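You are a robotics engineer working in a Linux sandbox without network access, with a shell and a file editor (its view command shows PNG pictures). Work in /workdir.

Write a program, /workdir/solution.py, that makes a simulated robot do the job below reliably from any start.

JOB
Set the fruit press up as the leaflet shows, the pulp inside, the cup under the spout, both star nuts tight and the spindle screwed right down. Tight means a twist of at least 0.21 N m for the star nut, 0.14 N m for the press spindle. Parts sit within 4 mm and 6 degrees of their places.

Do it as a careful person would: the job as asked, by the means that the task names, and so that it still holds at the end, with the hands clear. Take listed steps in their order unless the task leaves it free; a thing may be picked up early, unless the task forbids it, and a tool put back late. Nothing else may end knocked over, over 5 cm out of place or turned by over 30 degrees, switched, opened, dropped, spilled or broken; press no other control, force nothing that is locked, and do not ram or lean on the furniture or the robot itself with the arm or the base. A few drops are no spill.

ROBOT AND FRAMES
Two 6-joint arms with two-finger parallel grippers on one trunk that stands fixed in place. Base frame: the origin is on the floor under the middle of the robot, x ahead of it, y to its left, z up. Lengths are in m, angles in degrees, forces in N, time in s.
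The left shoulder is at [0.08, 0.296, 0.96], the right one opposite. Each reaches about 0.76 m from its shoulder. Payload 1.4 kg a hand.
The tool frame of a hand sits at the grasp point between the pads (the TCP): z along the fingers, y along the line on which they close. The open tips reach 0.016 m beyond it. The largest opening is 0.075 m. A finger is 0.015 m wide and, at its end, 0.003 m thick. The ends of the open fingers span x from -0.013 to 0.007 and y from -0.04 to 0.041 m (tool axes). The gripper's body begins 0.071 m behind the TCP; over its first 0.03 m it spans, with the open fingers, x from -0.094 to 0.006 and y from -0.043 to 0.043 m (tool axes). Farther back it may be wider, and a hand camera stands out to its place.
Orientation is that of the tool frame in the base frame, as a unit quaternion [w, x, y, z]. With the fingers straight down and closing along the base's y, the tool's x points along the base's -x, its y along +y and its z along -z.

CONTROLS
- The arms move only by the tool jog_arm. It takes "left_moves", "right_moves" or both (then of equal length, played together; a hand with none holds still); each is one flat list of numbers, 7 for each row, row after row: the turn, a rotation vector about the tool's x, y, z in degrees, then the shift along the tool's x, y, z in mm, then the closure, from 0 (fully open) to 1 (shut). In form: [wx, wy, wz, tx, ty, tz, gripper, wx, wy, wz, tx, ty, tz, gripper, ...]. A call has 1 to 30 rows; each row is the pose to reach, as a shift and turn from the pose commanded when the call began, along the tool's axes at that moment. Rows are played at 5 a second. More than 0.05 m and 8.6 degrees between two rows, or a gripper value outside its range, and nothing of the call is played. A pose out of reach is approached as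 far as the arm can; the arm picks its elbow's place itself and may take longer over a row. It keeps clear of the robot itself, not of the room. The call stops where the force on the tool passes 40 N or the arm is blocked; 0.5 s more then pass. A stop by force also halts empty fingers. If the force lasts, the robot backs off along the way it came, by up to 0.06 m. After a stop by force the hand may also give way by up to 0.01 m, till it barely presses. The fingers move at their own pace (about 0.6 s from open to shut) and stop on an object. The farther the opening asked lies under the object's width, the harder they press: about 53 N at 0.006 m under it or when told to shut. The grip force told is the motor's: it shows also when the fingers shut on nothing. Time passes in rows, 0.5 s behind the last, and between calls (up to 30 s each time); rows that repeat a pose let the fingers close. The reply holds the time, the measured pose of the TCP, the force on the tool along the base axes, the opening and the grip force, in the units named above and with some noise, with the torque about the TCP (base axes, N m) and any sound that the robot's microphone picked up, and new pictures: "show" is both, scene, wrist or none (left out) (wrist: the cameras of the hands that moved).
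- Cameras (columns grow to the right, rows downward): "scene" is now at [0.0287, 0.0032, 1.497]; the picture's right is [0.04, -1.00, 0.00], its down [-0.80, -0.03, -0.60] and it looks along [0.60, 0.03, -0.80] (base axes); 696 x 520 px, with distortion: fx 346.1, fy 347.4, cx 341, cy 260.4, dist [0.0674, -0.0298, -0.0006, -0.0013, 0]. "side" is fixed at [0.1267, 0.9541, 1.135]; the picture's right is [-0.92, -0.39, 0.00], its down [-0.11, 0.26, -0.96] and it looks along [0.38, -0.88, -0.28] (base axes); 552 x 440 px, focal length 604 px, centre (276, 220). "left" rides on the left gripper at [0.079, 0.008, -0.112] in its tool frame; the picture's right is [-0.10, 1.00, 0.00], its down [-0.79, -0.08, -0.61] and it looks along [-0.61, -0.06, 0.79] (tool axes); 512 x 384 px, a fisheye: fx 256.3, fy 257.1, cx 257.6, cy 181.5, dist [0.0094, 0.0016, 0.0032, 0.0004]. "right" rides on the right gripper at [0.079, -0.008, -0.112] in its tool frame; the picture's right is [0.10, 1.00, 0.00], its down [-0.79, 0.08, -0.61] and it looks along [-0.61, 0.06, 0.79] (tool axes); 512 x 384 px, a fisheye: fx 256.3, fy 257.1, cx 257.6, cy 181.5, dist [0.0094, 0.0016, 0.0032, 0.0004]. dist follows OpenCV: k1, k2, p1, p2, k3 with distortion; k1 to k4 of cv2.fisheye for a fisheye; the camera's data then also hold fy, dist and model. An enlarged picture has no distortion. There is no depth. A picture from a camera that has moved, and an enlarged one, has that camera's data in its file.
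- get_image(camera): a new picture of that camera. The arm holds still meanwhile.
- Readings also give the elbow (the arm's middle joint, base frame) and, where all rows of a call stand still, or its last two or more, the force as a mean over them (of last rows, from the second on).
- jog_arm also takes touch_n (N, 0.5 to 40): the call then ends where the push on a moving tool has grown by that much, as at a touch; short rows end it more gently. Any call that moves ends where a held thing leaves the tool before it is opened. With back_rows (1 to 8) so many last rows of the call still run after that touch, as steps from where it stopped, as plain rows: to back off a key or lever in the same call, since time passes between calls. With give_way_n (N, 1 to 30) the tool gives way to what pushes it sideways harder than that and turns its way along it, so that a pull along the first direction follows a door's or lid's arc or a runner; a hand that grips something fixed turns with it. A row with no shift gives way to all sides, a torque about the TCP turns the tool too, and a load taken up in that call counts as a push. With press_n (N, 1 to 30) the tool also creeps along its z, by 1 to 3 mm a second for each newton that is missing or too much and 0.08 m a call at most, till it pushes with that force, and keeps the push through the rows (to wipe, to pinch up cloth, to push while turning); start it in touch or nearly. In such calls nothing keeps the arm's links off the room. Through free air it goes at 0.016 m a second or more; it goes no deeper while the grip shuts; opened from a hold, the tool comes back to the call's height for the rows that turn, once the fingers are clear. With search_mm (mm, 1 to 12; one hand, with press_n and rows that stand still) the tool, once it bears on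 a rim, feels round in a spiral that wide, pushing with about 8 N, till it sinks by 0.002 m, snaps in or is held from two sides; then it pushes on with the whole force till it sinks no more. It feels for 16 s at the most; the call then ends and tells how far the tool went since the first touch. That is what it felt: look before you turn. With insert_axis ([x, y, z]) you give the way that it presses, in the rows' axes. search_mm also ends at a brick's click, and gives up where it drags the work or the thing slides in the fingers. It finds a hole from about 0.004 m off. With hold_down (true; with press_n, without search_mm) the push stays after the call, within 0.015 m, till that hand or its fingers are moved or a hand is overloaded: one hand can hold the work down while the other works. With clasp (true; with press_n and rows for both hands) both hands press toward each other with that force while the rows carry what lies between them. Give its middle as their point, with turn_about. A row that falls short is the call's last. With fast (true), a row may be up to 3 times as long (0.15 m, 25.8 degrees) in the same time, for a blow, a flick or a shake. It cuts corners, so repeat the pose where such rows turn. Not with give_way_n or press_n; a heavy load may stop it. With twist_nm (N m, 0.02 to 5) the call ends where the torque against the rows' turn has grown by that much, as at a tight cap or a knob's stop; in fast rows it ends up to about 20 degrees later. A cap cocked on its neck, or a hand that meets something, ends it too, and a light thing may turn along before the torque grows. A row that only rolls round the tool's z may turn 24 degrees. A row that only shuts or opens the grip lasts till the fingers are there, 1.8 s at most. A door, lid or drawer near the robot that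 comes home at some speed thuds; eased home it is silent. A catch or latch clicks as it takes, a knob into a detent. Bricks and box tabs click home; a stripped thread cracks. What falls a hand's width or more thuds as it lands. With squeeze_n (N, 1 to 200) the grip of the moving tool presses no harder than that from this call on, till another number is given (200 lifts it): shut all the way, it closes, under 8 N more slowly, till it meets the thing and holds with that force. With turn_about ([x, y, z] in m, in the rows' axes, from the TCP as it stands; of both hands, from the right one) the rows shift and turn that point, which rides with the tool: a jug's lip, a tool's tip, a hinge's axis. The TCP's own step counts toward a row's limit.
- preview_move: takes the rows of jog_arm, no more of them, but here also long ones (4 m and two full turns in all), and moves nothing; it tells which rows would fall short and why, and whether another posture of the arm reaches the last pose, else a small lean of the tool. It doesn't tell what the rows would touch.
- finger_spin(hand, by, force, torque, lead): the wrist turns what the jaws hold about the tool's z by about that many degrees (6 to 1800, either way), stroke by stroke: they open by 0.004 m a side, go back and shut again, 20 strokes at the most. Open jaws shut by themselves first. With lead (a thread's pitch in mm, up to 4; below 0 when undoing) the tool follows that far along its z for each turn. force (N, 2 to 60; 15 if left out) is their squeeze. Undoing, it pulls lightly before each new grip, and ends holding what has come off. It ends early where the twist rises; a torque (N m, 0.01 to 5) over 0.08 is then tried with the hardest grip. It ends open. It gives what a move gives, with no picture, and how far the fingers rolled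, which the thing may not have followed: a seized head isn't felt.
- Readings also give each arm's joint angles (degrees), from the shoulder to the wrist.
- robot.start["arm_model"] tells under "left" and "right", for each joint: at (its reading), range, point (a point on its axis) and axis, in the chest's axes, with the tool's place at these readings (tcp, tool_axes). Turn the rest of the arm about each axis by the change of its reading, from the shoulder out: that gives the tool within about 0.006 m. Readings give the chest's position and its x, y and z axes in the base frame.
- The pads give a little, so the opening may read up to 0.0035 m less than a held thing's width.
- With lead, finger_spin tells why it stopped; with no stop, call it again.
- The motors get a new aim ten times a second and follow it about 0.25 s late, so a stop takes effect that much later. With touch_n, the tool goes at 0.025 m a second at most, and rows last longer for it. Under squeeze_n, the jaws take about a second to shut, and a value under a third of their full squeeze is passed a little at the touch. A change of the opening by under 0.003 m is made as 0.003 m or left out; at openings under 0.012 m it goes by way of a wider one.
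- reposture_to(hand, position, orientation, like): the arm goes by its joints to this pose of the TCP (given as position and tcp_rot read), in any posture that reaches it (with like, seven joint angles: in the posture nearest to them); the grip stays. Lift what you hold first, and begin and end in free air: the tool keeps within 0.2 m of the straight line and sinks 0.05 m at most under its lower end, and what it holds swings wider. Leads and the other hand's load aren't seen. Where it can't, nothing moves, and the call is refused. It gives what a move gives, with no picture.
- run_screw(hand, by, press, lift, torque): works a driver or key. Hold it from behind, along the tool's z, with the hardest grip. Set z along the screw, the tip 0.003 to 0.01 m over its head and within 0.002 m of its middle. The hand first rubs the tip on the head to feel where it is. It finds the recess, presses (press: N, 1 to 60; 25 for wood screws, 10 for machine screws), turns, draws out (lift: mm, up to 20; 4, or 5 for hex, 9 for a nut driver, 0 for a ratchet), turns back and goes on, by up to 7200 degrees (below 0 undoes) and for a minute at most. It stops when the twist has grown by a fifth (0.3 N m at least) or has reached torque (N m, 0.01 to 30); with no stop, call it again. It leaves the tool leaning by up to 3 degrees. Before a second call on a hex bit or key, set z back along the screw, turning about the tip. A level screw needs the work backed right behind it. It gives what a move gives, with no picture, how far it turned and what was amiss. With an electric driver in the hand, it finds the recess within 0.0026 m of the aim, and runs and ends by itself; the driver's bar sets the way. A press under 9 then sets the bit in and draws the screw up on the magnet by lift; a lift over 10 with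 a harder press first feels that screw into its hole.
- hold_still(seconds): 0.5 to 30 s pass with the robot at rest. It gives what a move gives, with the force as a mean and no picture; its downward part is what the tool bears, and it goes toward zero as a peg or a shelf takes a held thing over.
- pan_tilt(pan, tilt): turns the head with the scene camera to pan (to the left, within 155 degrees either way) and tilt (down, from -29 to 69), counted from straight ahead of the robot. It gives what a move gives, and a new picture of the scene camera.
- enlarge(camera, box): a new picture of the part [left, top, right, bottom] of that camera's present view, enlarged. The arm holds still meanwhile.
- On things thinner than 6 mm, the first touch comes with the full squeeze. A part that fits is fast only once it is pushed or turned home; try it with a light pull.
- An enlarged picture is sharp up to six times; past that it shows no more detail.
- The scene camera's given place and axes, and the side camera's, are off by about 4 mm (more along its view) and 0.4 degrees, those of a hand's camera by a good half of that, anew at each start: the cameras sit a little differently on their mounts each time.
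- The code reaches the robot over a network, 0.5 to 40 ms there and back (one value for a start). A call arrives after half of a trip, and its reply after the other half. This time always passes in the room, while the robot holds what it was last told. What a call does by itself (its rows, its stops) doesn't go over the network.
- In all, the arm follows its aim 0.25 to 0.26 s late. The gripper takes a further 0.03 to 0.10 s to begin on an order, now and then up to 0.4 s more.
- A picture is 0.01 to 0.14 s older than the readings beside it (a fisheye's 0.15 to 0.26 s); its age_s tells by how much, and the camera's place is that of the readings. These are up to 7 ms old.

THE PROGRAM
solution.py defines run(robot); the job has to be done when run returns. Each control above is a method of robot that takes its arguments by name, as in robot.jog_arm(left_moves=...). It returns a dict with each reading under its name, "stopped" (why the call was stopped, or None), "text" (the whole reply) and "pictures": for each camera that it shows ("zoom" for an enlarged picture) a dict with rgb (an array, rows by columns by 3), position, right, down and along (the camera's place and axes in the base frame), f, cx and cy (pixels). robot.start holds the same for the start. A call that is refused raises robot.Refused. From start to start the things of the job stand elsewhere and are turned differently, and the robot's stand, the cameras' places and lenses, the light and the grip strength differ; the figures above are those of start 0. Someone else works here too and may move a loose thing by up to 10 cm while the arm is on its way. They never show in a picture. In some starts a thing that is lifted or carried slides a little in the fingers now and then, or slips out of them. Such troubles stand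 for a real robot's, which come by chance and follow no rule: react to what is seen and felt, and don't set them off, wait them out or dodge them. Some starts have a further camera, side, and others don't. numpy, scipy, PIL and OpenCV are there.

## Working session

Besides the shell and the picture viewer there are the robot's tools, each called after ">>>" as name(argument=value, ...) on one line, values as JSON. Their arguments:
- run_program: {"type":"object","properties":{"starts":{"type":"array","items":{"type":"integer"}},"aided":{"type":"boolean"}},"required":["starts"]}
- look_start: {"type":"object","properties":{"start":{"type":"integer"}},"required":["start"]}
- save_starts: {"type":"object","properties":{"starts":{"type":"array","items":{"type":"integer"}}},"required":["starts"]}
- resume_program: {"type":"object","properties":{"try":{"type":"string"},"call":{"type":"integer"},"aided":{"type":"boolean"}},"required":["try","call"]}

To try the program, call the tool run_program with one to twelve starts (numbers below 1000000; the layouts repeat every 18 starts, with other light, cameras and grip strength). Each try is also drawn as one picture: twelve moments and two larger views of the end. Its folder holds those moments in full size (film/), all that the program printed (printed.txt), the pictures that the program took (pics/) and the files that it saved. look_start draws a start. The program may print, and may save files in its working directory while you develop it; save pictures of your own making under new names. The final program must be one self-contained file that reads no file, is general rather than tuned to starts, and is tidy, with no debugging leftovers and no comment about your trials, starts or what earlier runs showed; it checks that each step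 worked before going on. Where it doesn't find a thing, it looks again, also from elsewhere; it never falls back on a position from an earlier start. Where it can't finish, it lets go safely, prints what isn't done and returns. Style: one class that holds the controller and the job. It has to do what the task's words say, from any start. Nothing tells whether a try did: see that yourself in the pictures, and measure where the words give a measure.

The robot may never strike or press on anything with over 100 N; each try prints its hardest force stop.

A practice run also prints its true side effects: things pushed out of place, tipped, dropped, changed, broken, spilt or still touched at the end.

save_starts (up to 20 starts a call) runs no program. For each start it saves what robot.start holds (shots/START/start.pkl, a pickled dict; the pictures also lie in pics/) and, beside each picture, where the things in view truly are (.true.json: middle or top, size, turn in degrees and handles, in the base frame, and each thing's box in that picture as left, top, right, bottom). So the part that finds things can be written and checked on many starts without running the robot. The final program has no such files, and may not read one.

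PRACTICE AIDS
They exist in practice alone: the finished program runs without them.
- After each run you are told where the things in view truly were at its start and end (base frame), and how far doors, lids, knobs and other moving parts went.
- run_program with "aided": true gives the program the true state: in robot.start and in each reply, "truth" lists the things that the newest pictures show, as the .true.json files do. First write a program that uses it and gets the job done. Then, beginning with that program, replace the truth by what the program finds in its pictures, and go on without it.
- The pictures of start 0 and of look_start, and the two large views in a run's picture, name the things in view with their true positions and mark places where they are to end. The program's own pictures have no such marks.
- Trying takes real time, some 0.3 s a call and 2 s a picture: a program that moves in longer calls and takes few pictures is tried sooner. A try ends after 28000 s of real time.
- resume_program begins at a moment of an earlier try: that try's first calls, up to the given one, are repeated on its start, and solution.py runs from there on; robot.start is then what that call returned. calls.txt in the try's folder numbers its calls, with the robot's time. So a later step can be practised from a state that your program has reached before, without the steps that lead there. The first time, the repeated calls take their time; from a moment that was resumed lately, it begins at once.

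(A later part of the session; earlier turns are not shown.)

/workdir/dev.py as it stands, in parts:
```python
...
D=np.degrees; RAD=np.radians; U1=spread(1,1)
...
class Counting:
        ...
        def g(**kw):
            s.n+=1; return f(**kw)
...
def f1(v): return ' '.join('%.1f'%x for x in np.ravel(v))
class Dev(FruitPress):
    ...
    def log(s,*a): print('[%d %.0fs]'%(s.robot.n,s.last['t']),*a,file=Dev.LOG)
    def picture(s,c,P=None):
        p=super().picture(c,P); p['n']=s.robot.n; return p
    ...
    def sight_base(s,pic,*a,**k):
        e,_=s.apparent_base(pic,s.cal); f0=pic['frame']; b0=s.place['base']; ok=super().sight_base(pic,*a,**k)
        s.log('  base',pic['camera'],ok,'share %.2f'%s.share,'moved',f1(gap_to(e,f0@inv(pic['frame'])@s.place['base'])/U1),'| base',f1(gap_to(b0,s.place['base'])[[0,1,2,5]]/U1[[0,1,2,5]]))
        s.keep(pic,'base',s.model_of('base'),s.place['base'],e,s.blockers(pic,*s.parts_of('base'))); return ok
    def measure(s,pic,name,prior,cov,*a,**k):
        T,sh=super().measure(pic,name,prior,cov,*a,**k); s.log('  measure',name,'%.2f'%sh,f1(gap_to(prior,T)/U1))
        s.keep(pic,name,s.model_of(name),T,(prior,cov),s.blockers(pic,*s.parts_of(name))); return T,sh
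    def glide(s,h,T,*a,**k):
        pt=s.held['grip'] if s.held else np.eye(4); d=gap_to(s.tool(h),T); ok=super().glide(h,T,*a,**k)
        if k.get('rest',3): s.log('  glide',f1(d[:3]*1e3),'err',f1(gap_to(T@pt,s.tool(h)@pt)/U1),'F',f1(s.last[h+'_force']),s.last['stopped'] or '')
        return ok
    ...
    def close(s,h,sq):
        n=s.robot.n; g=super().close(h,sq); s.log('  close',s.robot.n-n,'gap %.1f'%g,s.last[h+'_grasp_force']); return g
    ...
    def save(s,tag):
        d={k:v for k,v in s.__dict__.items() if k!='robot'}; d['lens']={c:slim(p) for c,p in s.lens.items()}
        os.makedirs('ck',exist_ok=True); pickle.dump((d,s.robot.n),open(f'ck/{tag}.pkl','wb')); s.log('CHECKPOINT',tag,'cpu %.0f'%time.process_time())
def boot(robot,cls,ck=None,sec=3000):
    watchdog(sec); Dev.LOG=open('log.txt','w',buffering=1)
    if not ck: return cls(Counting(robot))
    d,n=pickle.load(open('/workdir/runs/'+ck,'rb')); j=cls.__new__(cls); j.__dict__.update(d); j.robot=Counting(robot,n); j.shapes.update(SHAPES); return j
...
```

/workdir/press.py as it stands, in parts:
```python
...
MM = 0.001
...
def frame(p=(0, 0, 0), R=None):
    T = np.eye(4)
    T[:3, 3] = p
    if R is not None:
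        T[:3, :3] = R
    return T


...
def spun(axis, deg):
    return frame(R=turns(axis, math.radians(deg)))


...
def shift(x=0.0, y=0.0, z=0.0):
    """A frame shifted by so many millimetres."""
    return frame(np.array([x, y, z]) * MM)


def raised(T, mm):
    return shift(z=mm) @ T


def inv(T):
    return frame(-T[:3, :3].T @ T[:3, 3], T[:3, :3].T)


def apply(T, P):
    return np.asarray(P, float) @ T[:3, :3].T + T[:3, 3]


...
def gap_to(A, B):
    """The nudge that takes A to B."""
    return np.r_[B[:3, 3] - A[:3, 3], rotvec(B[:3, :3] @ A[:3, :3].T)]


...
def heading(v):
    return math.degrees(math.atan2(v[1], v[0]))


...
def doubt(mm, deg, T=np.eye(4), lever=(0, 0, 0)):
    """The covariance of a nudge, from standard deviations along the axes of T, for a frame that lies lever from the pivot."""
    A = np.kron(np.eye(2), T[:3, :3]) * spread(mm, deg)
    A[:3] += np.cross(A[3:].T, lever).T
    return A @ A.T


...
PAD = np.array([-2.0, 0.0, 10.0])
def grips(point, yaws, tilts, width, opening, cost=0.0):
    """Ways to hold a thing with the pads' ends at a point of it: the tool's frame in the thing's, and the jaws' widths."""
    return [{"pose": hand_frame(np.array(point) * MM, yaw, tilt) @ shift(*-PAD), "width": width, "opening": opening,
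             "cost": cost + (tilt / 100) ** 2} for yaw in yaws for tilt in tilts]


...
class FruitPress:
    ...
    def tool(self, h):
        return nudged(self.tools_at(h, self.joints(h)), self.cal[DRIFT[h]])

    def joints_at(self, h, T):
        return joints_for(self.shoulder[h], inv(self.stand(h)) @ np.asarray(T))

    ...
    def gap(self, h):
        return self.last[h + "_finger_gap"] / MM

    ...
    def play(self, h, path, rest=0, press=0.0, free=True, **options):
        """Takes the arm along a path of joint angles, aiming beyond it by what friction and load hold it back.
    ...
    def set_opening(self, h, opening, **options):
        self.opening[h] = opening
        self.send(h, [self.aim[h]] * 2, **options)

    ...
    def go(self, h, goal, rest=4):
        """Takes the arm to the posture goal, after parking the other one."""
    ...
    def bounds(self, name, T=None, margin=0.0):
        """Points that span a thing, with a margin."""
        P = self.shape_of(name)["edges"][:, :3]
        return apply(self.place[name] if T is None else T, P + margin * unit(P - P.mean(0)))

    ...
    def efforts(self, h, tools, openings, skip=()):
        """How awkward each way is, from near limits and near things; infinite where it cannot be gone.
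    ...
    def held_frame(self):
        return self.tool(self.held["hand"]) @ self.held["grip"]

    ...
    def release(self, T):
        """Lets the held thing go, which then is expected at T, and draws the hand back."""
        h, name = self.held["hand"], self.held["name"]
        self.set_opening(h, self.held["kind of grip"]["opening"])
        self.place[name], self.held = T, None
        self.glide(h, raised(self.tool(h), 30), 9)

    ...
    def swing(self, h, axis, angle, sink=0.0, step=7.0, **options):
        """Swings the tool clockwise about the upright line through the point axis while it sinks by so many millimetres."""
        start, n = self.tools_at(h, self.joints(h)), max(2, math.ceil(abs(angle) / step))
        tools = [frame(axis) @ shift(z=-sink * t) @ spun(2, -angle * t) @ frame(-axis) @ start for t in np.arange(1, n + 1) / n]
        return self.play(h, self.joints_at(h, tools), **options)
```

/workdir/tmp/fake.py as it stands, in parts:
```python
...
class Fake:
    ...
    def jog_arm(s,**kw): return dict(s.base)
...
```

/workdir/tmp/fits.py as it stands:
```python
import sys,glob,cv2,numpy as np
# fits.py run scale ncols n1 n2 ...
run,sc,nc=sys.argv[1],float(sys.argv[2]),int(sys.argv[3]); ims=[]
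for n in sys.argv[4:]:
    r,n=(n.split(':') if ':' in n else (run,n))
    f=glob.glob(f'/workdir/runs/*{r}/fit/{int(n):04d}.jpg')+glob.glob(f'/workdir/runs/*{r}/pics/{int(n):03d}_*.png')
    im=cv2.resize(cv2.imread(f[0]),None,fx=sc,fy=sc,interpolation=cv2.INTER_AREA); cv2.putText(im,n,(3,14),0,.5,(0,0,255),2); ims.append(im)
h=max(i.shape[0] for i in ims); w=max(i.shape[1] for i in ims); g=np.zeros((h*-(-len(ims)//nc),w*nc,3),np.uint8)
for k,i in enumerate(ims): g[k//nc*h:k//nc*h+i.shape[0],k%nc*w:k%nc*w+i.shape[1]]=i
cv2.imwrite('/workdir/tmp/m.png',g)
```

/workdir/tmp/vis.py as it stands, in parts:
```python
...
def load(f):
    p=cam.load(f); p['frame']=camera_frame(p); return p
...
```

```bash
cd /workdir && head -48 runs/015_start4/log.txt; cat runs/015_start4/printed.txt | tail -20; python3 tmp/fits.py 015_start4 0.8 3 101 108 115 123 130 137
```

```text
[92 203s] start nut -0.4 -1.0 192.0 yaw 74.2 lag -0.2 -1.6 0.7 -0.5 -1.2 -0.6 F 5.1 -2.4 -0.1 M [0.11, -0.07, -0.02] 
[93 204s] down 2 nut -0.3 -0.8 190.2 yaw 74.4 lag -0.2 0.3 0.6 -0.6 0.1 0.0 F 6.8 -2.6 5.0 M [0.19, 0.14, -0.13] 
[94 206s] down 4 nut -0.1 -0.5 189.6 yaw 74.3 lag -0.2 0.9 0.9 -0.9 1.1 0.6 F 6.1 -1.4 7.5 M [0.27, 0.11, 0.09] 
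[95 207s] down 6 nut 0.2 -0.3 189.3 yaw 74.3 lag -0.3 1.1 1.0 -1.2 1.2 0.7 F 7.0 -0.9 7.6 M [0.21, 0.09, 0.01] 
[96 208s] down 9 nut 0.7 0.3 188.5 yaw 74.3 lag -0.4 1.4 1.0 -1.2 1.5 0.6 F 2.0 0.8 7.4 M [0.14, 0.14, 0.1] 
[97 210s] down 12 nut 0.5 0.4 188.6 yaw 74.2 lag -0.3 1.4 1.7 -1.9 1.5 0.6 F 2.2 1.0 6.8 M [0.21, 0.2, 0.08] 
[99 213s]   glide 0.0 0.0 30.0 err 1.4 -0.2 0.3 -0.1 -0.3 0.0 F -0.7 0.7 -4.4 
[99 213s] left 6 67.5 180.0
[101 216s]   base left True share 0.90 moved 0.3 -0.0 -0.1 -0.0 -0.0 -0.0 | base 0.0 0.0 0.0 -0.0
[101 216s]   measure nut0 0.41 0.7 0.5 1.9 0.0 0.2 -0.0
[101 216s] seen -0.1 -0.1 190.5
[102 218s]   glide 1.1 0.3 -23.5 err -1.8 -0.4 -11.2 -0.2 0.1 -0.0 F 1.6 -0.6 3.1 
[103 220s]   close 1 gap 29.2 16.1
[103 220s] gripped nut 0.1 -0.0 190.5 yaw 0.0 lag -0.5 2.8 -3.1 2.7 1.3 -0.4 F -4.4 4.0 -0.8 M [-0.03, 0.05, -0.05] 
[104 227s] turned nut 0.9 0.2 189.4 yaw -179.9 lag -0.7 1.2 -2.6 3.3 -0.4 0.6 F 3.0 -1.0 1.8 M [0.04, -0.03, 0.12] 
[108 235s]   base left True share 0.80 moved -1.3 -1.0 -0.5 0.0 0.0 0.0 | base -0.2 -0.0 0.1 0.0
[108 235s]   measure nut0 0.49 -0.4 -0.5 -2.5 0.1 -0.1 -0.0
[108 235s] seen 0.3 0.4 186.9
[109 237s]   glide -1.4 -2.5 8.5 err -2.7 2.4 -11.1 0.4 0.3 -0.0 F -9.7 8.9 -3.9 
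[110 239s]   close 1 gap 35.9 16.7
[110 239s] gripped nut 0.1 -0.0 186.9 yaw -0.0 lag -0.5 2.9 -4.3 3.8 1.2 1.4 F -7.2 5.4 -0.5 M [-0.04, -0.03, 0.34] 
[111 245s] turned nut -9.0 -18.6 184.5 yaw -172.8 lag -2.0 1.1 -1.6 4.4 -4.2 6.4 F 11.7 -5.9 4.2 M [0.11, 0.03, 1.17] 
[114 247s]   !! stopped in row 6 (left hand): the held thing left the tool; the commanded pose is now the measured one []
[115 249s]   base left False share 0.03 moved 0.0 0.0 0.0 -0.0 -0.0 0.0 | base 0.0 0.0 0.0 0.0
[115 249s]   measure nut0 0.19 -0.1 -0.1 0.6 0.1 -0.0 0.0
[115 249s] seen 0.1 0.1 185.0
[117 258s]   glide -10.1 -29.0 16.3 err -9.3 0.1 -6.5 1.1 2.5 -0.4 F 8.6 -8.1 2.0 
[118 260s]   close 1 gap 29.0 16.0
[118 260s] gripped nut 0.1 -0.0 185.0 yaw -0.0 lag 0.0 -1.5 0.8 1.0 0.4 -0.4 F 8.0 -5.6 1.6 M [-0.04, 0.08, -0.12] 
[119 266s] turned nut 6.9 -16.5 183.8 yaw -179.1 lag -0.4 -0.5 0.7 -1.5 -2.2 1.0 F 7.6 -5.4 3.7 M [0.23, 0.1, 0.15] 
[123 275s]   base left False share 0.03 moved 0.0 0.0 0.0 -0.0 0.0 0.0 | base 0.0 0.0 0.0 0.0
[123 275s]   measure nut0 0.20 0.4 0.3 2.6 -0.0 0.2 0.0
[123 275s] seen -0.3 -0.3 186.4
[124 277s]   glide 4.0 4.4 13.1 err -2.8 -4.1 -10.2 -0.2 1.5 -0.3 F -9.9 5.2 -3.6 
[125 279s]   close 1 gap 28.8 16.3
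[125 279s] gripped nut 0.1 -0.0 186.4 yaw -0.0 lag 0.5 1.0 -0.5 -0.2 1.0 0.2 F -5.0 2.0 0.3 M [-0.02, -0.05, 0.08] 
[126 286s] turned nut 4.8 -17.0 186.1 yaw -178.8 lag -0.7 -0.5 0.3 -1.2 -2.0 1.0 F 3.9 -1.3 2.0 M [0.04, -0.11, 0.09] 
[130 295s]   base left False share 0.04 moved 0.0 0.0 0.0 0.0 0.0 0.0 | base 0.0 0.0 0.0 0.0
[130 295s]   measure nut0 0.22 0.5 0.3 2.9 -0.2 0.1 0.0
[130 295s] seen -0.4 -0.4 189.0
[131 297s]   glide 1.0 -0.4 11.2 err -0.5 2.6 -4.9 1.0 0.8 0.2 F -10.0 7.3 -5.3 
[132 299s]   close 1 gap 28.6 16.3
[132 299s] gripped nut 0.1 -0.0 189.0 yaw -0.0 lag -0.1 0.9 -0.6 -0.8 0.6 0.5 F -12.0 9.4 -0.2 M [-0.27, -0.28, 0.08] 
[133 305s] turned nut 5.3 -15.6 188.4 yaw -178.8 lag -0.5 -1.3 1.2 -2.3 -2.3 1.3 F 6.0 -4.3 1.6 M [-0.01, -0.22, 0.09] 
[137 314s]   base left False share 0.02 moved 0.0 0.0 0.0 0.0 0.0 -0.0 | base 0.0 0.0 0.0 0.0
[137 314s]   measure nut0 0.24 0.0 0.2 1.0 -0.1 -0.0 0.0
[137 314s] seen 0.0 -0.2 189.4
[138 316s]   glide 1.4 -2.7 4.9 err 0.8 1.5 -2.8 0.6 0.2 0.2 F -2.6 1.2 -0.9 
Traceback (most recent call last):
  File "solution.py", line 20, in run
    j.save('end'); j.picture(h,j.bounds(n,margin=.03)); j.glide(h,raised(j.tool(h),30))
                                                        ~~~~~~~^^^^^^^^^^^^^^^^^^^^^^^^
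  File "/workdir/dev.py", line 40, in glide
    pt=s.held['grip'] if s.held else np.eye(4); d=gap_to(s.tool(h),T); ok=super().glide(h,T,*a,**k)
                                                                          ~~~~~~~~~~~~~^^^^^^^^^^^^
  File "/workdir/press.py", line 1014, in glide
    raise RuntimeError("a straight move is out of reach")
RuntimeError: a straight move is out of reach
```

View /workdir/tmp/m.png

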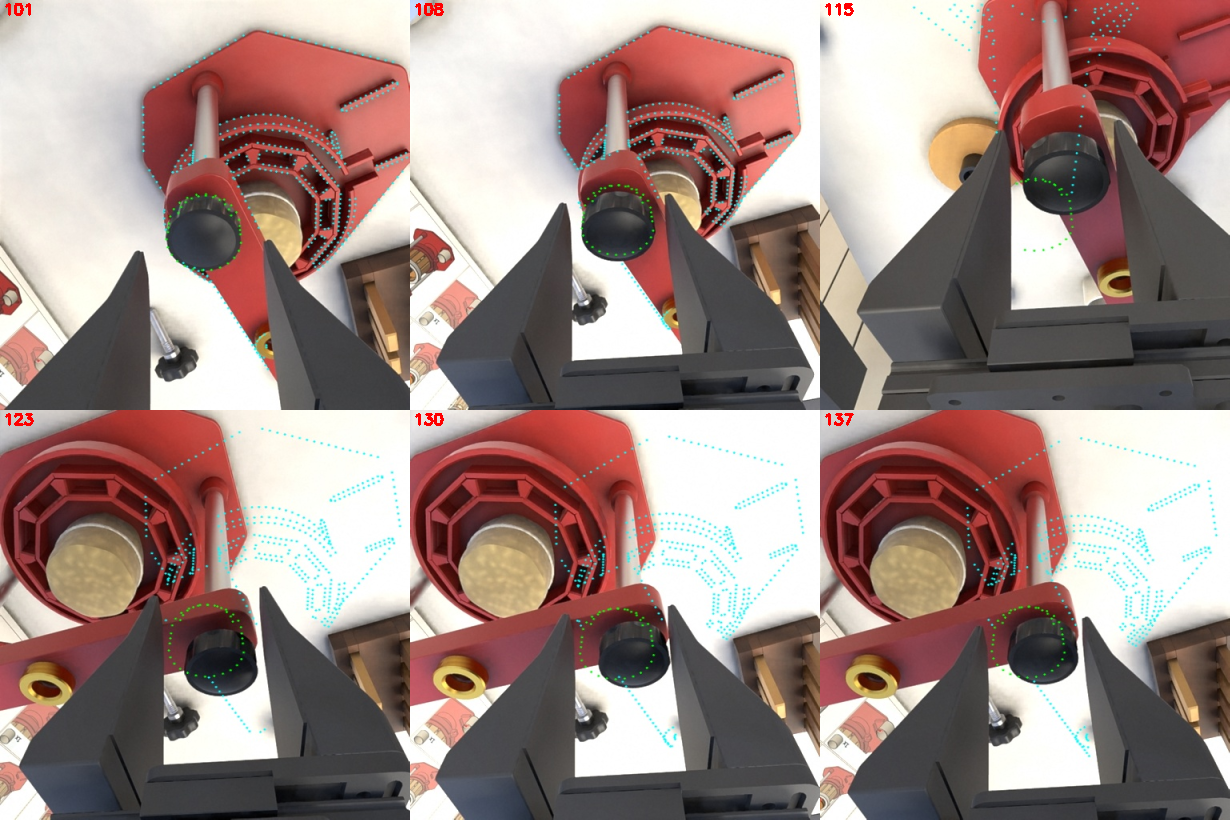

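View /workdir/runs/015_start4/film.png

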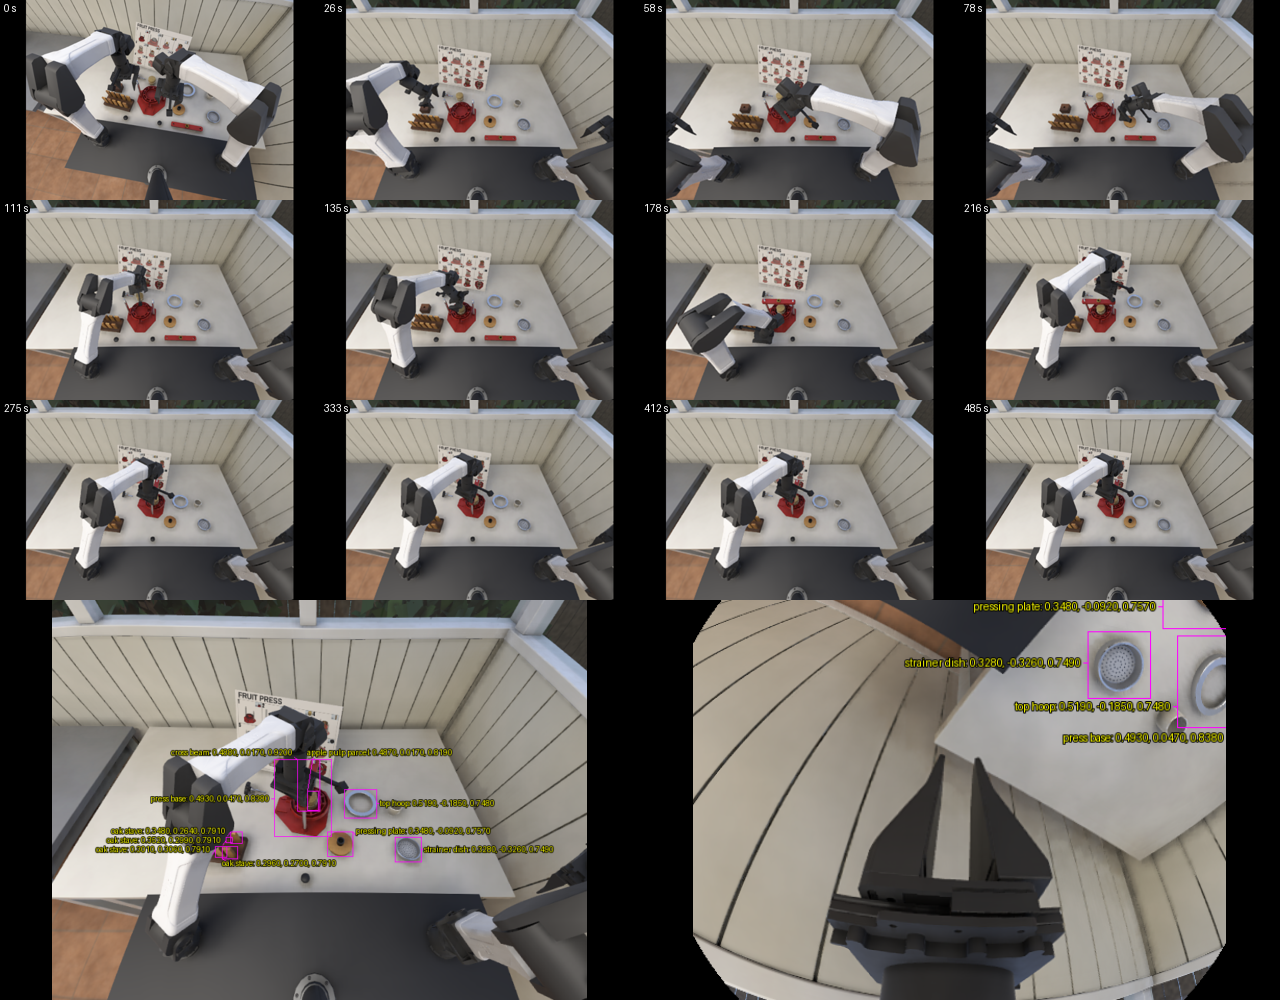

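```bash
cd /workdir && sed -n '98,112p' runs/015_start4/calls.txt | cut -c1-260; cat > tmp/t.py <<'E'
import sys; sys.path.insert(0,'/workdir')
from dev import *
for n in (101,108,115,123,130,137):
    p=pickle.load(open(f'/workdir/runs/015_start4/fit/{n:04d}_base.pkl','rb'))[0]
    print(n,D(p['q']))
d,n=pickle.load(open('/workdir/runs/014_start4/ck/nut_on.pkl','rb')); print(D(d['cal'][:6]),D(d['cal'][30:36]),d['place']['base'][:3,3],heading(d['place']['base'][:3,0]))
print(d['last']['text'][:1500])
E
timeout 60 python3 tmp/t.py
```

```text
98 210.6 s jog_arm
99 212.7 s jog_arm
100 215.8 s jog_arm
101 215.8 s enlarge
102 218.4 s jog_arm
103 220.3 s jog_arm
104 226.8 s jog_arm
105 227.9 s jog_arm
106 228.9 s jog_arm
107 235.4 s jog_arm
108 235.4 s enlarge
109 237.4 s jog_arm
110 238.9 s jog_arm
111 245.3 s jog_arm
112 246.2 s jog_arm
101 [ -36.55   37.84   53.6    87.32    6.54 -100.04]
108 [ -35.99   37.5    62.2    79.9     6.52 -100.26]
115 [-40.08  41.83  57.52  75.8    0.94  45.09]
123 [ -37.01   37.69   63.04   79.23    5.87 -101.07]
130 [ -36.47   38.3    60.92   81.26    6.96 -100.79]
137 [ -36.5    38.19   59.49   82.9     7.62 -100.47]
[ 0.96  0.6   0.45  0.59 -2.1  -3.05] [ 0.37  0.38 -0.02 -3.63 -0.19  2.26] [0.41 0.11 0.74] 179.12486097021332
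t: 202.9
left_position: [0.4028, 0.024, 0.9542]
left_tcp_rot: [-0.148, -0.562, 0.803, -0.128]
left_force: [5.1, -2.4, -0.1]
left_mean force: [5.99, -1.48, 0.15]
left_ft_torque: [0.11, -0.07, -0.02]
left_finger_gap: 0.0281
left_grasp_force: 32.1
left_joint angles: [25.3, 30.7, 0.0, 78.1, 66.6, 67.8, 96.2]
left_elbow: [0.2002, 0.2341, 1.187]
right_position: [0.1368, -0.4439, 1.0189]
right_tcp_rot: [0.02, 0.492, 0.87, -0.019]
right_force: [0.0, 0.2, -1.1]
right_mean force: [0.46, -0.97, -0.55]
right_ft_torque: [-0.01, -0.05, 0.05]
right_finger_gap: 0.0168
right_grasp_force: 0.0
right_joint angles: [-60.7, -16.2, 0.0, 109.0, 84.0, 90.7, -1.7]
right_elbow: [0.034, -0.253, 1.214]
left joints allow a turn about the tool's z of: [220.0, -20.0]
chest position: [0.0001, -0.0001, 0.9601]
chest axes: [[1.0, 0.0, 0.0], [0.0, 1.0, 0.0], [0.0, 0.0, 1.0]]
head pan, tilt: [-0.1, 56.0]
```

```bash
cd /workdir && ls runs/015_start4/pics | head -40; cat > tmp/t.py <<'E'
import cv2,glob,numpy as np
ims=[]
for n in (123,130,137,144,151,158,166,173,180,187,194):
    f=glob.glob(f'/workdir/runs/015_start4/pics/{n:03d}_*.png'); im=cv2.imread(f[0])[190:390,180:380]; im=(255*(im/255.)**.6).astype(np.uint8); im=cv2.resize(im,None,fx=1.5,fy=1.5,interpolation=cv2.INTER_CUBIC); cv2.putText(im,str(n),(3,14),0,.5,(255,0,0),2); ims.append(im)
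ims.append(ims[0]*0)
cv2.imwrite('/workdir/tmp/m.png',np.vstack([np.hstack(ims[i:i+4]) for i in (0,4,8)]))
E
timeout 60 python3 tmp/t.py
```

```text
126_zoom.json
126_zoom.png
134_zoom.json
134_zoom.png
142_zoom.json
142_zoom.png
152_zoom.json
152_zoom.png
160_zoom.json
160_zoom.png
168_zoom.json
168_zoom.png
176_zoom.json
176_zoom.png
184_zoom.json
184_zoom.png
192_zoom.json
192_zoom.png
201_zoom.json
201_zoom.png
208_zoom.json
208_zoom.png
216_zoom.json
216_zoom.png
224_zoom.json
224_zoom.png
232_zoom.json
232_zoom.png
239_zoom.json
239_zoom.pngTraceback (most recent call last):
  File "/workdir/tmp/t.py", line 4, in <module>
    f=glob.glob(f'/workdir/runs/015_start4/pics/{n:03d}_*.png'); im=cv2.imread(f[0])[190:390,180:380]; im=(255*(im/255.)**.6).astype(np.uint8); im=cv2.resize(im,None,fx=1.5,fy=1.5,interpolation=cv2.INTER_CUBIC); cv2.putText(im,str(n),(3,14),0,.5,(255,0,0),2); ims.append(im)
                                                                               ~^^^
IndexError: list index out of range
```

```bash
cd /workdir && cat > tmp/t.py <<'E'
import cv2,glob,numpy as np,pickle
ims=[]
for n in (101,108,115,123,130,137,144,151,166,173,187,194):
    p=pickle.load(open(f'/workdir/runs/015_start4/fit/{n:04d}_base.pkl','rb'))[0]; im=p['rgb'][:,:,::-1][170:380,180:390]; im=(255*(im/255.)**.6).astype(np.uint8); im=cv2.resize(im,None,fx=1.5,fy=1.5,interpolation=cv2.INTER_CUBIC); cv2.putText(im,str(n),(3,14),0,.5,(255,0,0),2); ims.append(im)
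cv2.imwrite('/workdir/tmp/m.png',np.vstack([np.hstack(ims[i:i+4]) for i in (0,4,8)]))
E
timeout 60 python3 tmp/t.py
```

```text
(no output)
```

View /workdir/tmp/m.png

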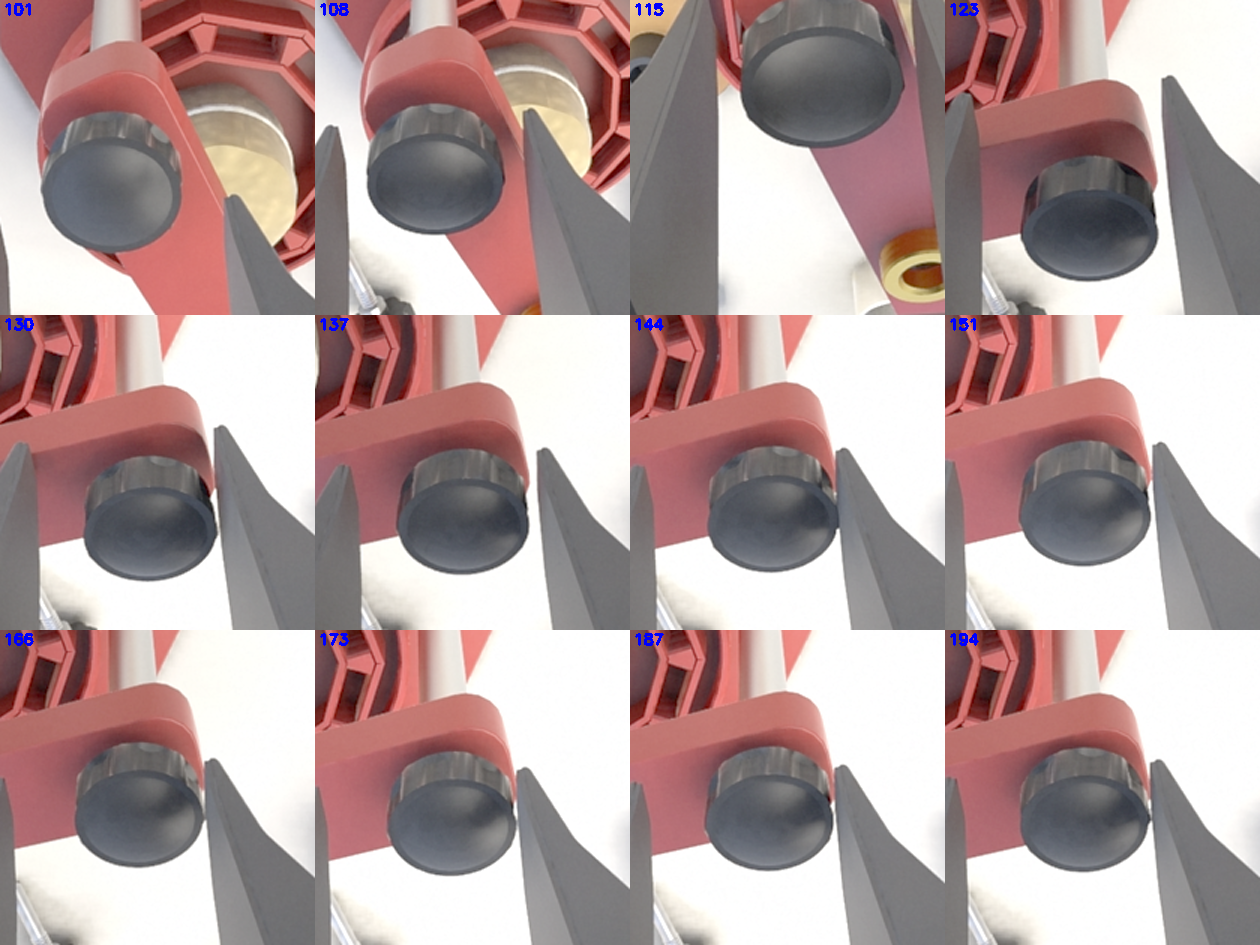

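```bash
cd /workdir
cat > solution.py <<'E'
import sys; sys.path.insert(0,'/workdir')
from dev import *
def run(robot):
    j=boot(robot,Dev,'014_start4/ck/nut_on.pkl',1200); h='left'; n='nut0'
    j.play(h,[j.joints_at(h,raised(j.tool(h),-2))],3,free=False); j.release(j.held_frame())
    z=192.; g=grips((0,0,13),[0],[18],29,46)[0]
    def T(yaw): return frame(apply(j.place['base'],[0,.0864,z*MM]))@spun(2,yaw)@g['pose']
    yaws=np.arange(90,-180,-7.5); e=j.efforts(h,np.array([[T(y)] for y in yaws]),np.full(len(yaws),46),[n]); j.log(f1(yaws[e<1.3]))
    first,span=yaws[e<1.3][0],np.ptp(yaws[e<1.3]); j.opening[h]=46
    j.go(h,j.joints_at(h,raised(T(first-span/2),25))); pic=j.picture(h,j.bounds(n,margin=.05)); j.sight_base(pic); j.glide(h,T(first-span/2),6)
    axis=apply(j.place['base'],[0,.0864,0]); j.swing(h,axis,-span/2,rest=3)
    def st(tag,yaw):
        F=np.array(j.last[h+'_force']); M=j.last[h+'_ft_torque'][2]+np.cross(j.tool(h)[:3,3]-axis,F)[2]
        j.log(tag,'err',f1(gap_to(T(yaw)@shift(*PAD),j.tool(h)@shift(*PAD))/U1),'lag',f1(D(j.aim[h]-j.q[h])),'F',f1(F),'M %.2f %.2f'%(j.last[h+'_ft_torque'][2],M),'gap %.1f'%j.gap(h),j.last[h+'_grasp_force']); return M
    Ms=[]; sq=12; up=[12,16,20,26,32,40,53,53]; total=0
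    for k in range(40):
        if k%4==0:
            j.place[n]=frame(apply(j.place['base'],[0,.0864,z*MM])); pic=j.picture(h,j.bounds(n,margin=.05)); j.sight_base(pic); P,sh=j.measure(pic,n,j.place[n],doubt((.7,.7,2),1)); j.log('seen',f1(apply(inv(j.place['base']),P[:3,3])*1e3),'z',z)
        st('ready',first); gap=j.close(h,sq)
        if not 26<gap<30.5: j.log('bad gap'); break
        dz=span/360*1.25 if z>184 else 0
        j.play(h,j.joints_at(h,[raised(T(first-span*t),-dz*t) for t in np.linspace(0,1,math.ceil(span/7.5)+1)[1:]]),3,free=False,press=1.0,twist_nm=1.0); z-=dz; total+=span
        Ms.append(st('turned %d sq %d'%(total,sq),first-span))
        if len(Ms)>3 and Ms[-1]>np.median(Ms[:4])+.13:
            if len(up)==8: j.save('seated')
            if not up: break
            sq=up.pop(0)
        if j.last['stopped']: j.log(j.last['text'][-400:]); break
        j.set_opening(h,46); j.play(h,j.joints_at(h,[T(first-span*t) for t in np.linspace(1,0,math.ceil(span/7.5)+1)[1:]]),3)
    j.set_opening(h,46); pic=j.picture(h,j.bounds(n,margin=.05)); j.sight_base(pic); j.glide(h,raised(j.tool(h),20))
    r=robot.jog_arm(left_moves=list(np.ravel([[0,0,0,0,0,-20*k,.4] for k in range(1,14)]).astype(float))); j.log({k:v for k,v in r.items() if k not in('pictures',)})
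E
timeout 100 python3 -c "import ast;ast.parse(open('solution.py').read())"
```

```text
(no output)
```

>>> resume_program(try="014_start4", call=92)

```text
start 4: the program ran to its end; ended at 424 s after 69 calls; force stops 0; side effects: none; picture: runs/016_start4/film.png
truly, at the start (base frame, m): press base middle [0.378, 0.113, 0.838], turned -91.0 degrees; oak stave middle [0.314, 0.413, 0.791], turned -97.0 degrees; oak stave middle [0.309, 0.377, 0.791], turned -97.0 degrees; oak stave middle [0.305, 0.341, 0.791], turned -97.0 degrees; oak stave middle [0.301, 0.306, 0.791], turned -97.0 degrees; oak stave middle [0.296, 0.27, 0.791], turned -97.0 degrees; oak stave middle [0.365, 0.406, 0.791], turned -97.0 degrees; oak stave middle [0.361, 0.371, 0.791], turned -97.0 degrees; oak stave middle [0.357, 0.335, 0.791], turned -97.0 degrees; oak stave middle [0.352, 0.299, 0.791], turned -97.0 degrees; oak stave middle [0.348, 0.264, 0.791], turned -97.0 degrees; strainer dish middle [0.33, -0.325, 0.749], turned -179.0 degrees; apple pulp parcel middle [0.552, 0.138, 0.767], turned -56.0 degrees; top hoop middle [0.522, -0.142, 0.748], turned -75.0 degrees; pressing plate middle [0.35, -0.091, 0.757], turned -106.0 degrees; cross beam middle [0.235, -0.151, 0.752], turned -91.0 degrees
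truly, at the end (base frame, m): press base middle [0.378, 0.113, 0.838], turned -91.0 degrees; oak stave middle [0.314, 0.413, 0.791], turned -97.0 degrees; oak stave middle [0.309, 0.377, 0.791], turned -97.0 degrees; oak stave middle [0.305, 0.341, 0.791], turned -97.0 degrees; oak stave middle [0.301, 0.306, 0.791], turned -97.0 degrees; oak stave middle [0.296, 0.27, 0.791], turned -97.0 degrees; oak stave middle [0.365, 0.406, 0.791], turned -97.0 degrees; oak stave middle [0.361, 0.371, 0.791], turned -97.0 degrees; oak stave middle [0.357, 0.335, 0.791], turned -97.0 degrees; oak stave middle [0.352, 0.299, 0.791], turned -97.0 degrees; oak stave middle [0.348, 0.264, 0.791], turned -97.0 degrees; strainer dish middle [0.328, -0.326, 0.749], turned 179.0 degrees; apple pulp parcel middle [0.408, 0.111, 0.819], turned -178.0 degrees; top hoop middle [0.522, -0.142, 0.748], turned -75.0 degrees; pressing plate middle [0.35, -0.091, 0.757], turned -106.0 degrees; cross beam middle [0.408, 0.113, 0.92], turned -91.0 degrees
```

```bash
cd /workdir; cut -c1-1800 runs/016_start4/log.txt
```

```text
[95 208s]   glide 0.0 0.0 30.0 err 0.1 -0.0 1.7 -0.1 -0.4 -0.1 F -2.0 0.4 -4.2 
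[95 208s] 45.0 37.5 30.0 22.5 15.0 7.5 0.0 -7.5 -15.0 -22.5 -30.0 -37.5 -45.0 -52.5 -60.0 -67.5 -75.0 -82.5 -90.0 -97.5 -105.0 -112.5 -120.0
[97 213s]   base left True share 0.89 moved 0.2 -0.6 -0.1 -0.1 -0.0 0.0 | base 0.0 0.0 0.2 -0.0
[98 215s]   glide 0.1 -0.7 -25.9 err 0.1 -1.4 0.5 -0.1 0.1 -0.0 F 8.7 -6.5 3.0 
[100 219s]   base left True share 0.83 moved 0.2 -0.2 -0.1 -0.0 -0.0 0.0 | base 0.0 0.0 0.1 -0.0
[100 219s]   measure nut0 0.66 0.5 0.4 -1.3 -0.4 0.6 -0.0
[100 219s] seen -0.5 86.0 190.7 z 192.0
[100 219s] ready err 2.2 -1.2 0.8 -0.0 -0.2 -0.0 lag -0.4 0.5 -0.0 -0.1 0.8 -0.5 F -9.0 10.3 -4.4 M -0.05 -0.11 gap 46.2 0.1
[101 221s]   close 1 gap 28.6 13.3
[102 227s] turned 165 sq 12 err 0.0 -0.0 0.2 0.0 -0.1 0.2 lag 0.3 1.1 -0.4 0.2 -0.8 0.8 F -10.0 5.8 -0.1 M 0.12 0.18 gap 28.6 12.9
[104 234s] ready err 0.9 -0.8 0.8 -0.4 -0.1 -0.2 lag -0.5 0.9 -0.6 0.5 1.1 -0.9 F -8.1 10.0 -4.6 M -0.07 -0.13 gap 45.6 0.0
[105 236s]   close 1 gap 29.4 8.8
[106 242s] turned 330 sq 12 err -0.3 0.4 0.2 0.0 -0.3 0.1 lag 0.3 1.6 -1.1 0.8 -0.9 0.7 F -11.3 6.9 -0.2 M 0.11 0.18 gap 29.4 9.0
[108 248s] ready err -0.1 -0.4 1.0 -0.2 -0.4 -0.2 lag -0.4 1.3 -1.2 0.8 0.9 -0.8 F -8.4 9.8 -4.3 M -0.06 -0.13 gap 46.4 0.0
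[109 251s]   close 1 gap 28.6 14.3
[110 256s] turned 495 sq 12 err 0.1 0.6 0.8 0.2 0.1 0.2 lag 0.3 1.1 -0.1 0.0 -0.9 0.8 F -10.5 6.8 0.1 M 0.13 0.20 gap 28.6 13.2
[112 263s] ready err 1.3 -1.7 -0.2 -0.2 -0.2 0.1 lag -0.4 0.7 -0.2 0.5 0.9 -0.6 F -1.9 3.8 -2.1 M -0.03 -0.05 gap 46.4 0.0
[113 265s]   close 1 gap 29.2 14.2
[114 271s] turned 660 sq 12 err -0.2 0.6 -0.5 0.1 0.1 0.2 lag 0.2 1.2 -0.6 0.5 -0.7 0.7 F -9.7 5.5 0.0 M 0.10 0.16 gap 29.2 14.3
[117 278s]   base left True share 0.85 moved 0.1 -0.1 -0.0 -0.0 -0.0 -0.0 | base 0.0 0.0 0.0 -0.0
[117 278s]   measure nut0 0.59 0.2 0.2 -1.0 -0.3 -0.1 0.0
[117 278s] seen -0.2 86.2 188.7 z 189.70833333333337
[117 278s] ready err -0.2 1.2 0.2 0.2 -0.0 -0.1 lag -0.4 1.1 -0.9 0.5 0.8 -0.9 F -7.6 7.8 -4.3 M -0.08 -0.13 gap 46.2 0.0
[118 280s]   close 1 gap 28.6 13.4
[119 286s] turned 825 sq 12 err -0.3 0.1 0.1 0.2 0.0 0.4 lag 0.3 1.3 -0.5 0.5 -0.9 1.0 F -11.1 5.7 0.6 M 0.06 0.12 gap 28.6 13.8
[121 293s] ready err -0.3 0.0 0.7 -0.0 0.0 0.2 lag -0.4 0.9 -0.5 0.2 0.9 -0.5 F -8.6 9.4 -3.5 M -0.06 -0.12 gap 45.6 0.0
[122 295s]   close 1 gap 29.2 9.2
[123 301s] turned 990 sq 12 err 0.2 0.5 0.1 0.1 -0.5 0.3 lag 0.4 1.9 -1.5 1.3 -1.1 1.0 F -9.9 5.6 0.3 M 0.12 0.18 gap 29.2 8.7
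[125 308s] ready err 1.2 -0.9 -0.2 -0.1 0.0 -0.3 lag -0.4 0.6 -0.1 0.3 0.9 -1.0 F -5.7 6.2 -3.2 M -0.08 -0.12 gap 46.2 0.1
[126 310s]   close 1 gap 28.6 13.0
[127 316s] turned 1155 sq 12 err -0.3 0.4 -0.7 -0.0 0.1 0.3 lag 0.2 1.3 -0.8 0.7 -0.7 0.8 F -10.2 5.2 -0.4 M 0.13 0.19 gap 28.6 13.4
[129 322s] ready err 0.1 0.1 0.2 0.1 0.1 -0.1 lag -0.4 0.6 -0.1 0.1 0.8 -0.9 F -7.6 9.4 -5.2 M -0.07 -0.13 gap 45.6 0.0
[130 324s]   close 1 gap 29.2 14.8
[131 330s] turned 1320 sq 12 err -0.1 0.2 -0.2 0.0 0.2 0.3 lag 0.2 0.9 -0.0 0.1 -0.6 0.8 F -6.0 3.3 0.2 M 0.09 0.13 gap 29.2 14.3
[134 337s]   base left True share 0.83 moved 0.2 -0.1 0.0 -0.0 -0.0 -0.0 | base 0.0 0.0 0.0 -0.0
[134 337s]   measure nut0 0.54 0.1 -0.1 -0.7 0.2 0.0 -0.0
[134 337s] seen -0.0 86.6 186.7 z 187.41666666666674
[134 337s] ready err 0.4 -0.7 -0.2 -0.1 -0.0 0.1 lag -0.4 0.6 -0.1 0.2 0.9 -0.7 F -6.0 7.0 -3.3 M -0.04 -0.09 gap 46.2 0.1
[135 340s]   close 1 gap 28.6 12.9
[136 345s] turned 1485 sq 12 err -0.2 0.6 -0.4 -0.1 0.0 0.3 lag 0.2 1.3 -0.7 0.7 -0.6 0.8 F -9.5 5.5 -0.1 M 0.10 0.16 gap 28.6 13.1
[138 352s] ready err -0.9 0.9 0.5 0.1 -0.1 0.3 lag -0.4 1.0 -0.6 0.2 0.7 -0.5 F -7.6 9.8 -3.5 M -0.05 -0.11 gap 45.6 0.0
[139 354s]   close 1 gap 29.4 7.8
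[140 360s] turned 1650 sq 12 err -0.3 0.3 -0.0 -0.1 -0.1 0.1 lag 0.3 1.4 -0.8 0.7 -0.8 0.7 F -10.8 6.4 0.3 M 0.11 0.18 gap 29.4 8.0
[142 366s] ready err 0.3 -0.5 0.3 -0.1 -0.3 -0.2 lag -0.3 1.0 -0.7 0.6 0.7 -0.8 F -7.3 6.8 -3.6 M -0.07 -0.12 gap 46.4 0.1
[143 369s]   close 1 gap 28.8 12.9
[144 374s] turned 1815 sq 12 err -0.0 0.5 0.4 -0.3 0.0 0.2 lag 0.1 1.5 -0.7 0.6 -0.5 0.7 F -10.7 5.6 -0.4 M 0.08 0.15 gap 28.6 12.8
[146 381s] ready err -0.3 0.9 -0.3 0.1 0.2 -0.1 lag -0.4 0.9 -0.5 0.3 0.9 -0.9 F -9.2 10.3 -5.8 M -0.06 -0.12 gap 45.6 0.1
[147 384s]   close 1 gap 29.4 8.6
[148 389s] turned 1980 sq 12 err 0.4 1.2 -0.2 0.2 0.1 0.3 lag 0.2 1.1 -0.2 0.2 -0.9 0.7 F -2.4 0.8 2.8 M 0.12 0.14 gap 28.6 14.1
[151 396s]   base left True share 0.86 moved 0.0 0.1 0.0 0.0 -0.0 -0.0 | base 0.0 -0.0 0.0 -0.0
[151 396s]   measure nut0 0.63 0.3 0.2 -0.9 0.3 0.2 -0.0
[151 396s] seen -0.3 86.2 184.3 z 185.1250000000001
[151 396s] ready err -0.2 0.6 0.8 -0.1 -0.0 -0.0 lag -0.5 1.1 -0.7 0.4 0.9 -0.9 F -7.6 9.0 -4.2 M -0.07 -0.12 gap 46.4 0.0
[152 399s]   close 1 gap 29.2 14.3
[153 404s] turned 2145 sq 12 err 0.0 0.8 0.3 -0.2 0.3 0.2 lag 0.0 1.2 -0.3 0.2 -0.5 0.5 F -10.7 6.2 0.3 M 0.04 0.11 gap 29.2 14.4
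[155 411s] ready err -0.3 -0.7 -0.9 -0.0 -0.2 0.1 lag -0.3 1.1 -1.1 0.8 0.7 -0.6 F -8.9 9.9 -4.3 M -0.06 -0.13 gap 46.2 0.1
[156 413s]   close 1 gap 28.6 13.7
[157 413s]   !! stopped in row 21 (left hand): the held thing left the tool; the commanded pose is now the measured one []
[157 419s] turned 2310 sq 12 err 0.5 19.2 -0.4 3.7 -0.3 23.9 lag 0.0 0.0 0.0 0.0 0.0 0.0 F -0.3 0.5 -0.3 M 0.00 0.01 gap 0.0 31.0
[157 419s] t_joint angles: [-60.7, -16.4, 0.0, 108.9, 84.3, 90.7, -1.5]
right_elbow: [0.0328, -0.2521, 1.213]
left joints allow a turn about the tool's z of: [50.0, -190.0]
chest position: [0.0001, -0.0001, 0.9601]
chest axes: [[1.0, 0.0, 0.0], [0.0, 1.0, 0.0], [0.0, 0.0, 1.0]]
head pan, tilt: [-0.1, 56.0]
stopped in row 21 (left hand): the held thing left the tool; the commanded pose is now the measured one
[159 420s]   base left True share 0.65 moved -0.3 -1.2 0.2 -0.1 0.0 -0.0 | base -0.0 0.0 0.1 0.0
[160 422s]   glide 0.0 0.0 20.0 err -0.2 0.7 -0.6 -0.1 -0.2 0.0 F -11.1 6.2 -4.7 
[160 422s] {'stopped': None, 'text': "t: 423.7\nleft_position: [0.4095, 0.0544, 1.0092]\nleft_tcp_rot: [0.089, 0.757, 0.642, -0.081]\nleft_force: [-10.1, 6.5, -6.7]\nleft_ft_torque: [0.02, -0.06, 0.07]\nleft_finger_gap: 0.046\nleft_grasp_force: 0.0\nleft_joint angles: [35.8, 35.9, 0.0, 49.3, 87.0, 78.5, -62.8]\nleft_elbow: [0.2017, 0.1981, 1.174]\nleft hand out of reach, approached as far as the arm can: row 3 (row 3: joint 4 at its end (1 is at the shoulder); short by 0.019 m and 0.0 degrees)\nright_position: [0.1363, -0.4432, 1.0201]\nright_tcp_rot: [0.021, 0.494, 0.869, -0.02]\nright_force: [-0.3, 0.6, -0.3]\nright_ft_torque: [-0.01, 0.0, 0.03]\nright_finger_gap: 0.0168\nright_grasp_force: 0.0\nright_joint angles: [-60.7, -16.4, 0.0, 108.9, 84.3, 90.7, -1.5]\nright_elbow: [0.0328, -0.2521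, 1.213]\nleft joints allow a turn about the tool's z of: [50.0, 0.0]\nchest position: [0.0001, -0.0001, 0.9601]\nchest axes: [[1.0, 0.0, 0.0], [0.0, 1.0, 0.0], [0.0, 0.0, 1.0]]\nhead pan, tilt: [-0.1, 56.0]", 't': 423.7, 'left_position': [0.4095, 0.0544, 1.0092], 'left_tcp_rot': [0.089, 0.757, 0.642, -0.081], 'left_force': [-10.1, 6.5, -6.7], 'left_ft_torque': [0.02, -0.06, 0.07], 'left_finger_gap': 0.046, 'left_grasp_force': 0.0, 'left_joint angles': [35.8, 35.9, 0.0, 49.3, 87.0, 78.5, -62.8], 'left_elbow': [0.2017, 0.1981, 1.174], 'left hand out of reach, approached as far as the arm can': 'row 3 (row 3: joint 4 at its end (1 is at the shoulder); short by 0.019 m and 0.0 degrees)', 'right_position': [0.1363, -0.4432, 1.0201], 'right_tcp_rot': [0.021, 0.494, 0.869, -0.02], 'right_force': [-0.3, 0.6, -0.3], 'right_ft_torque': [-0.01, 0.0, 0.03], 'right_finger_gap': 0.0168, 'right_grasp_force': 0.0, 'right_joint angles': [-60.7, -16.4, 0.0, 108.9, 84.3, 90.7, -1.5], 'right_elbow': [0
```

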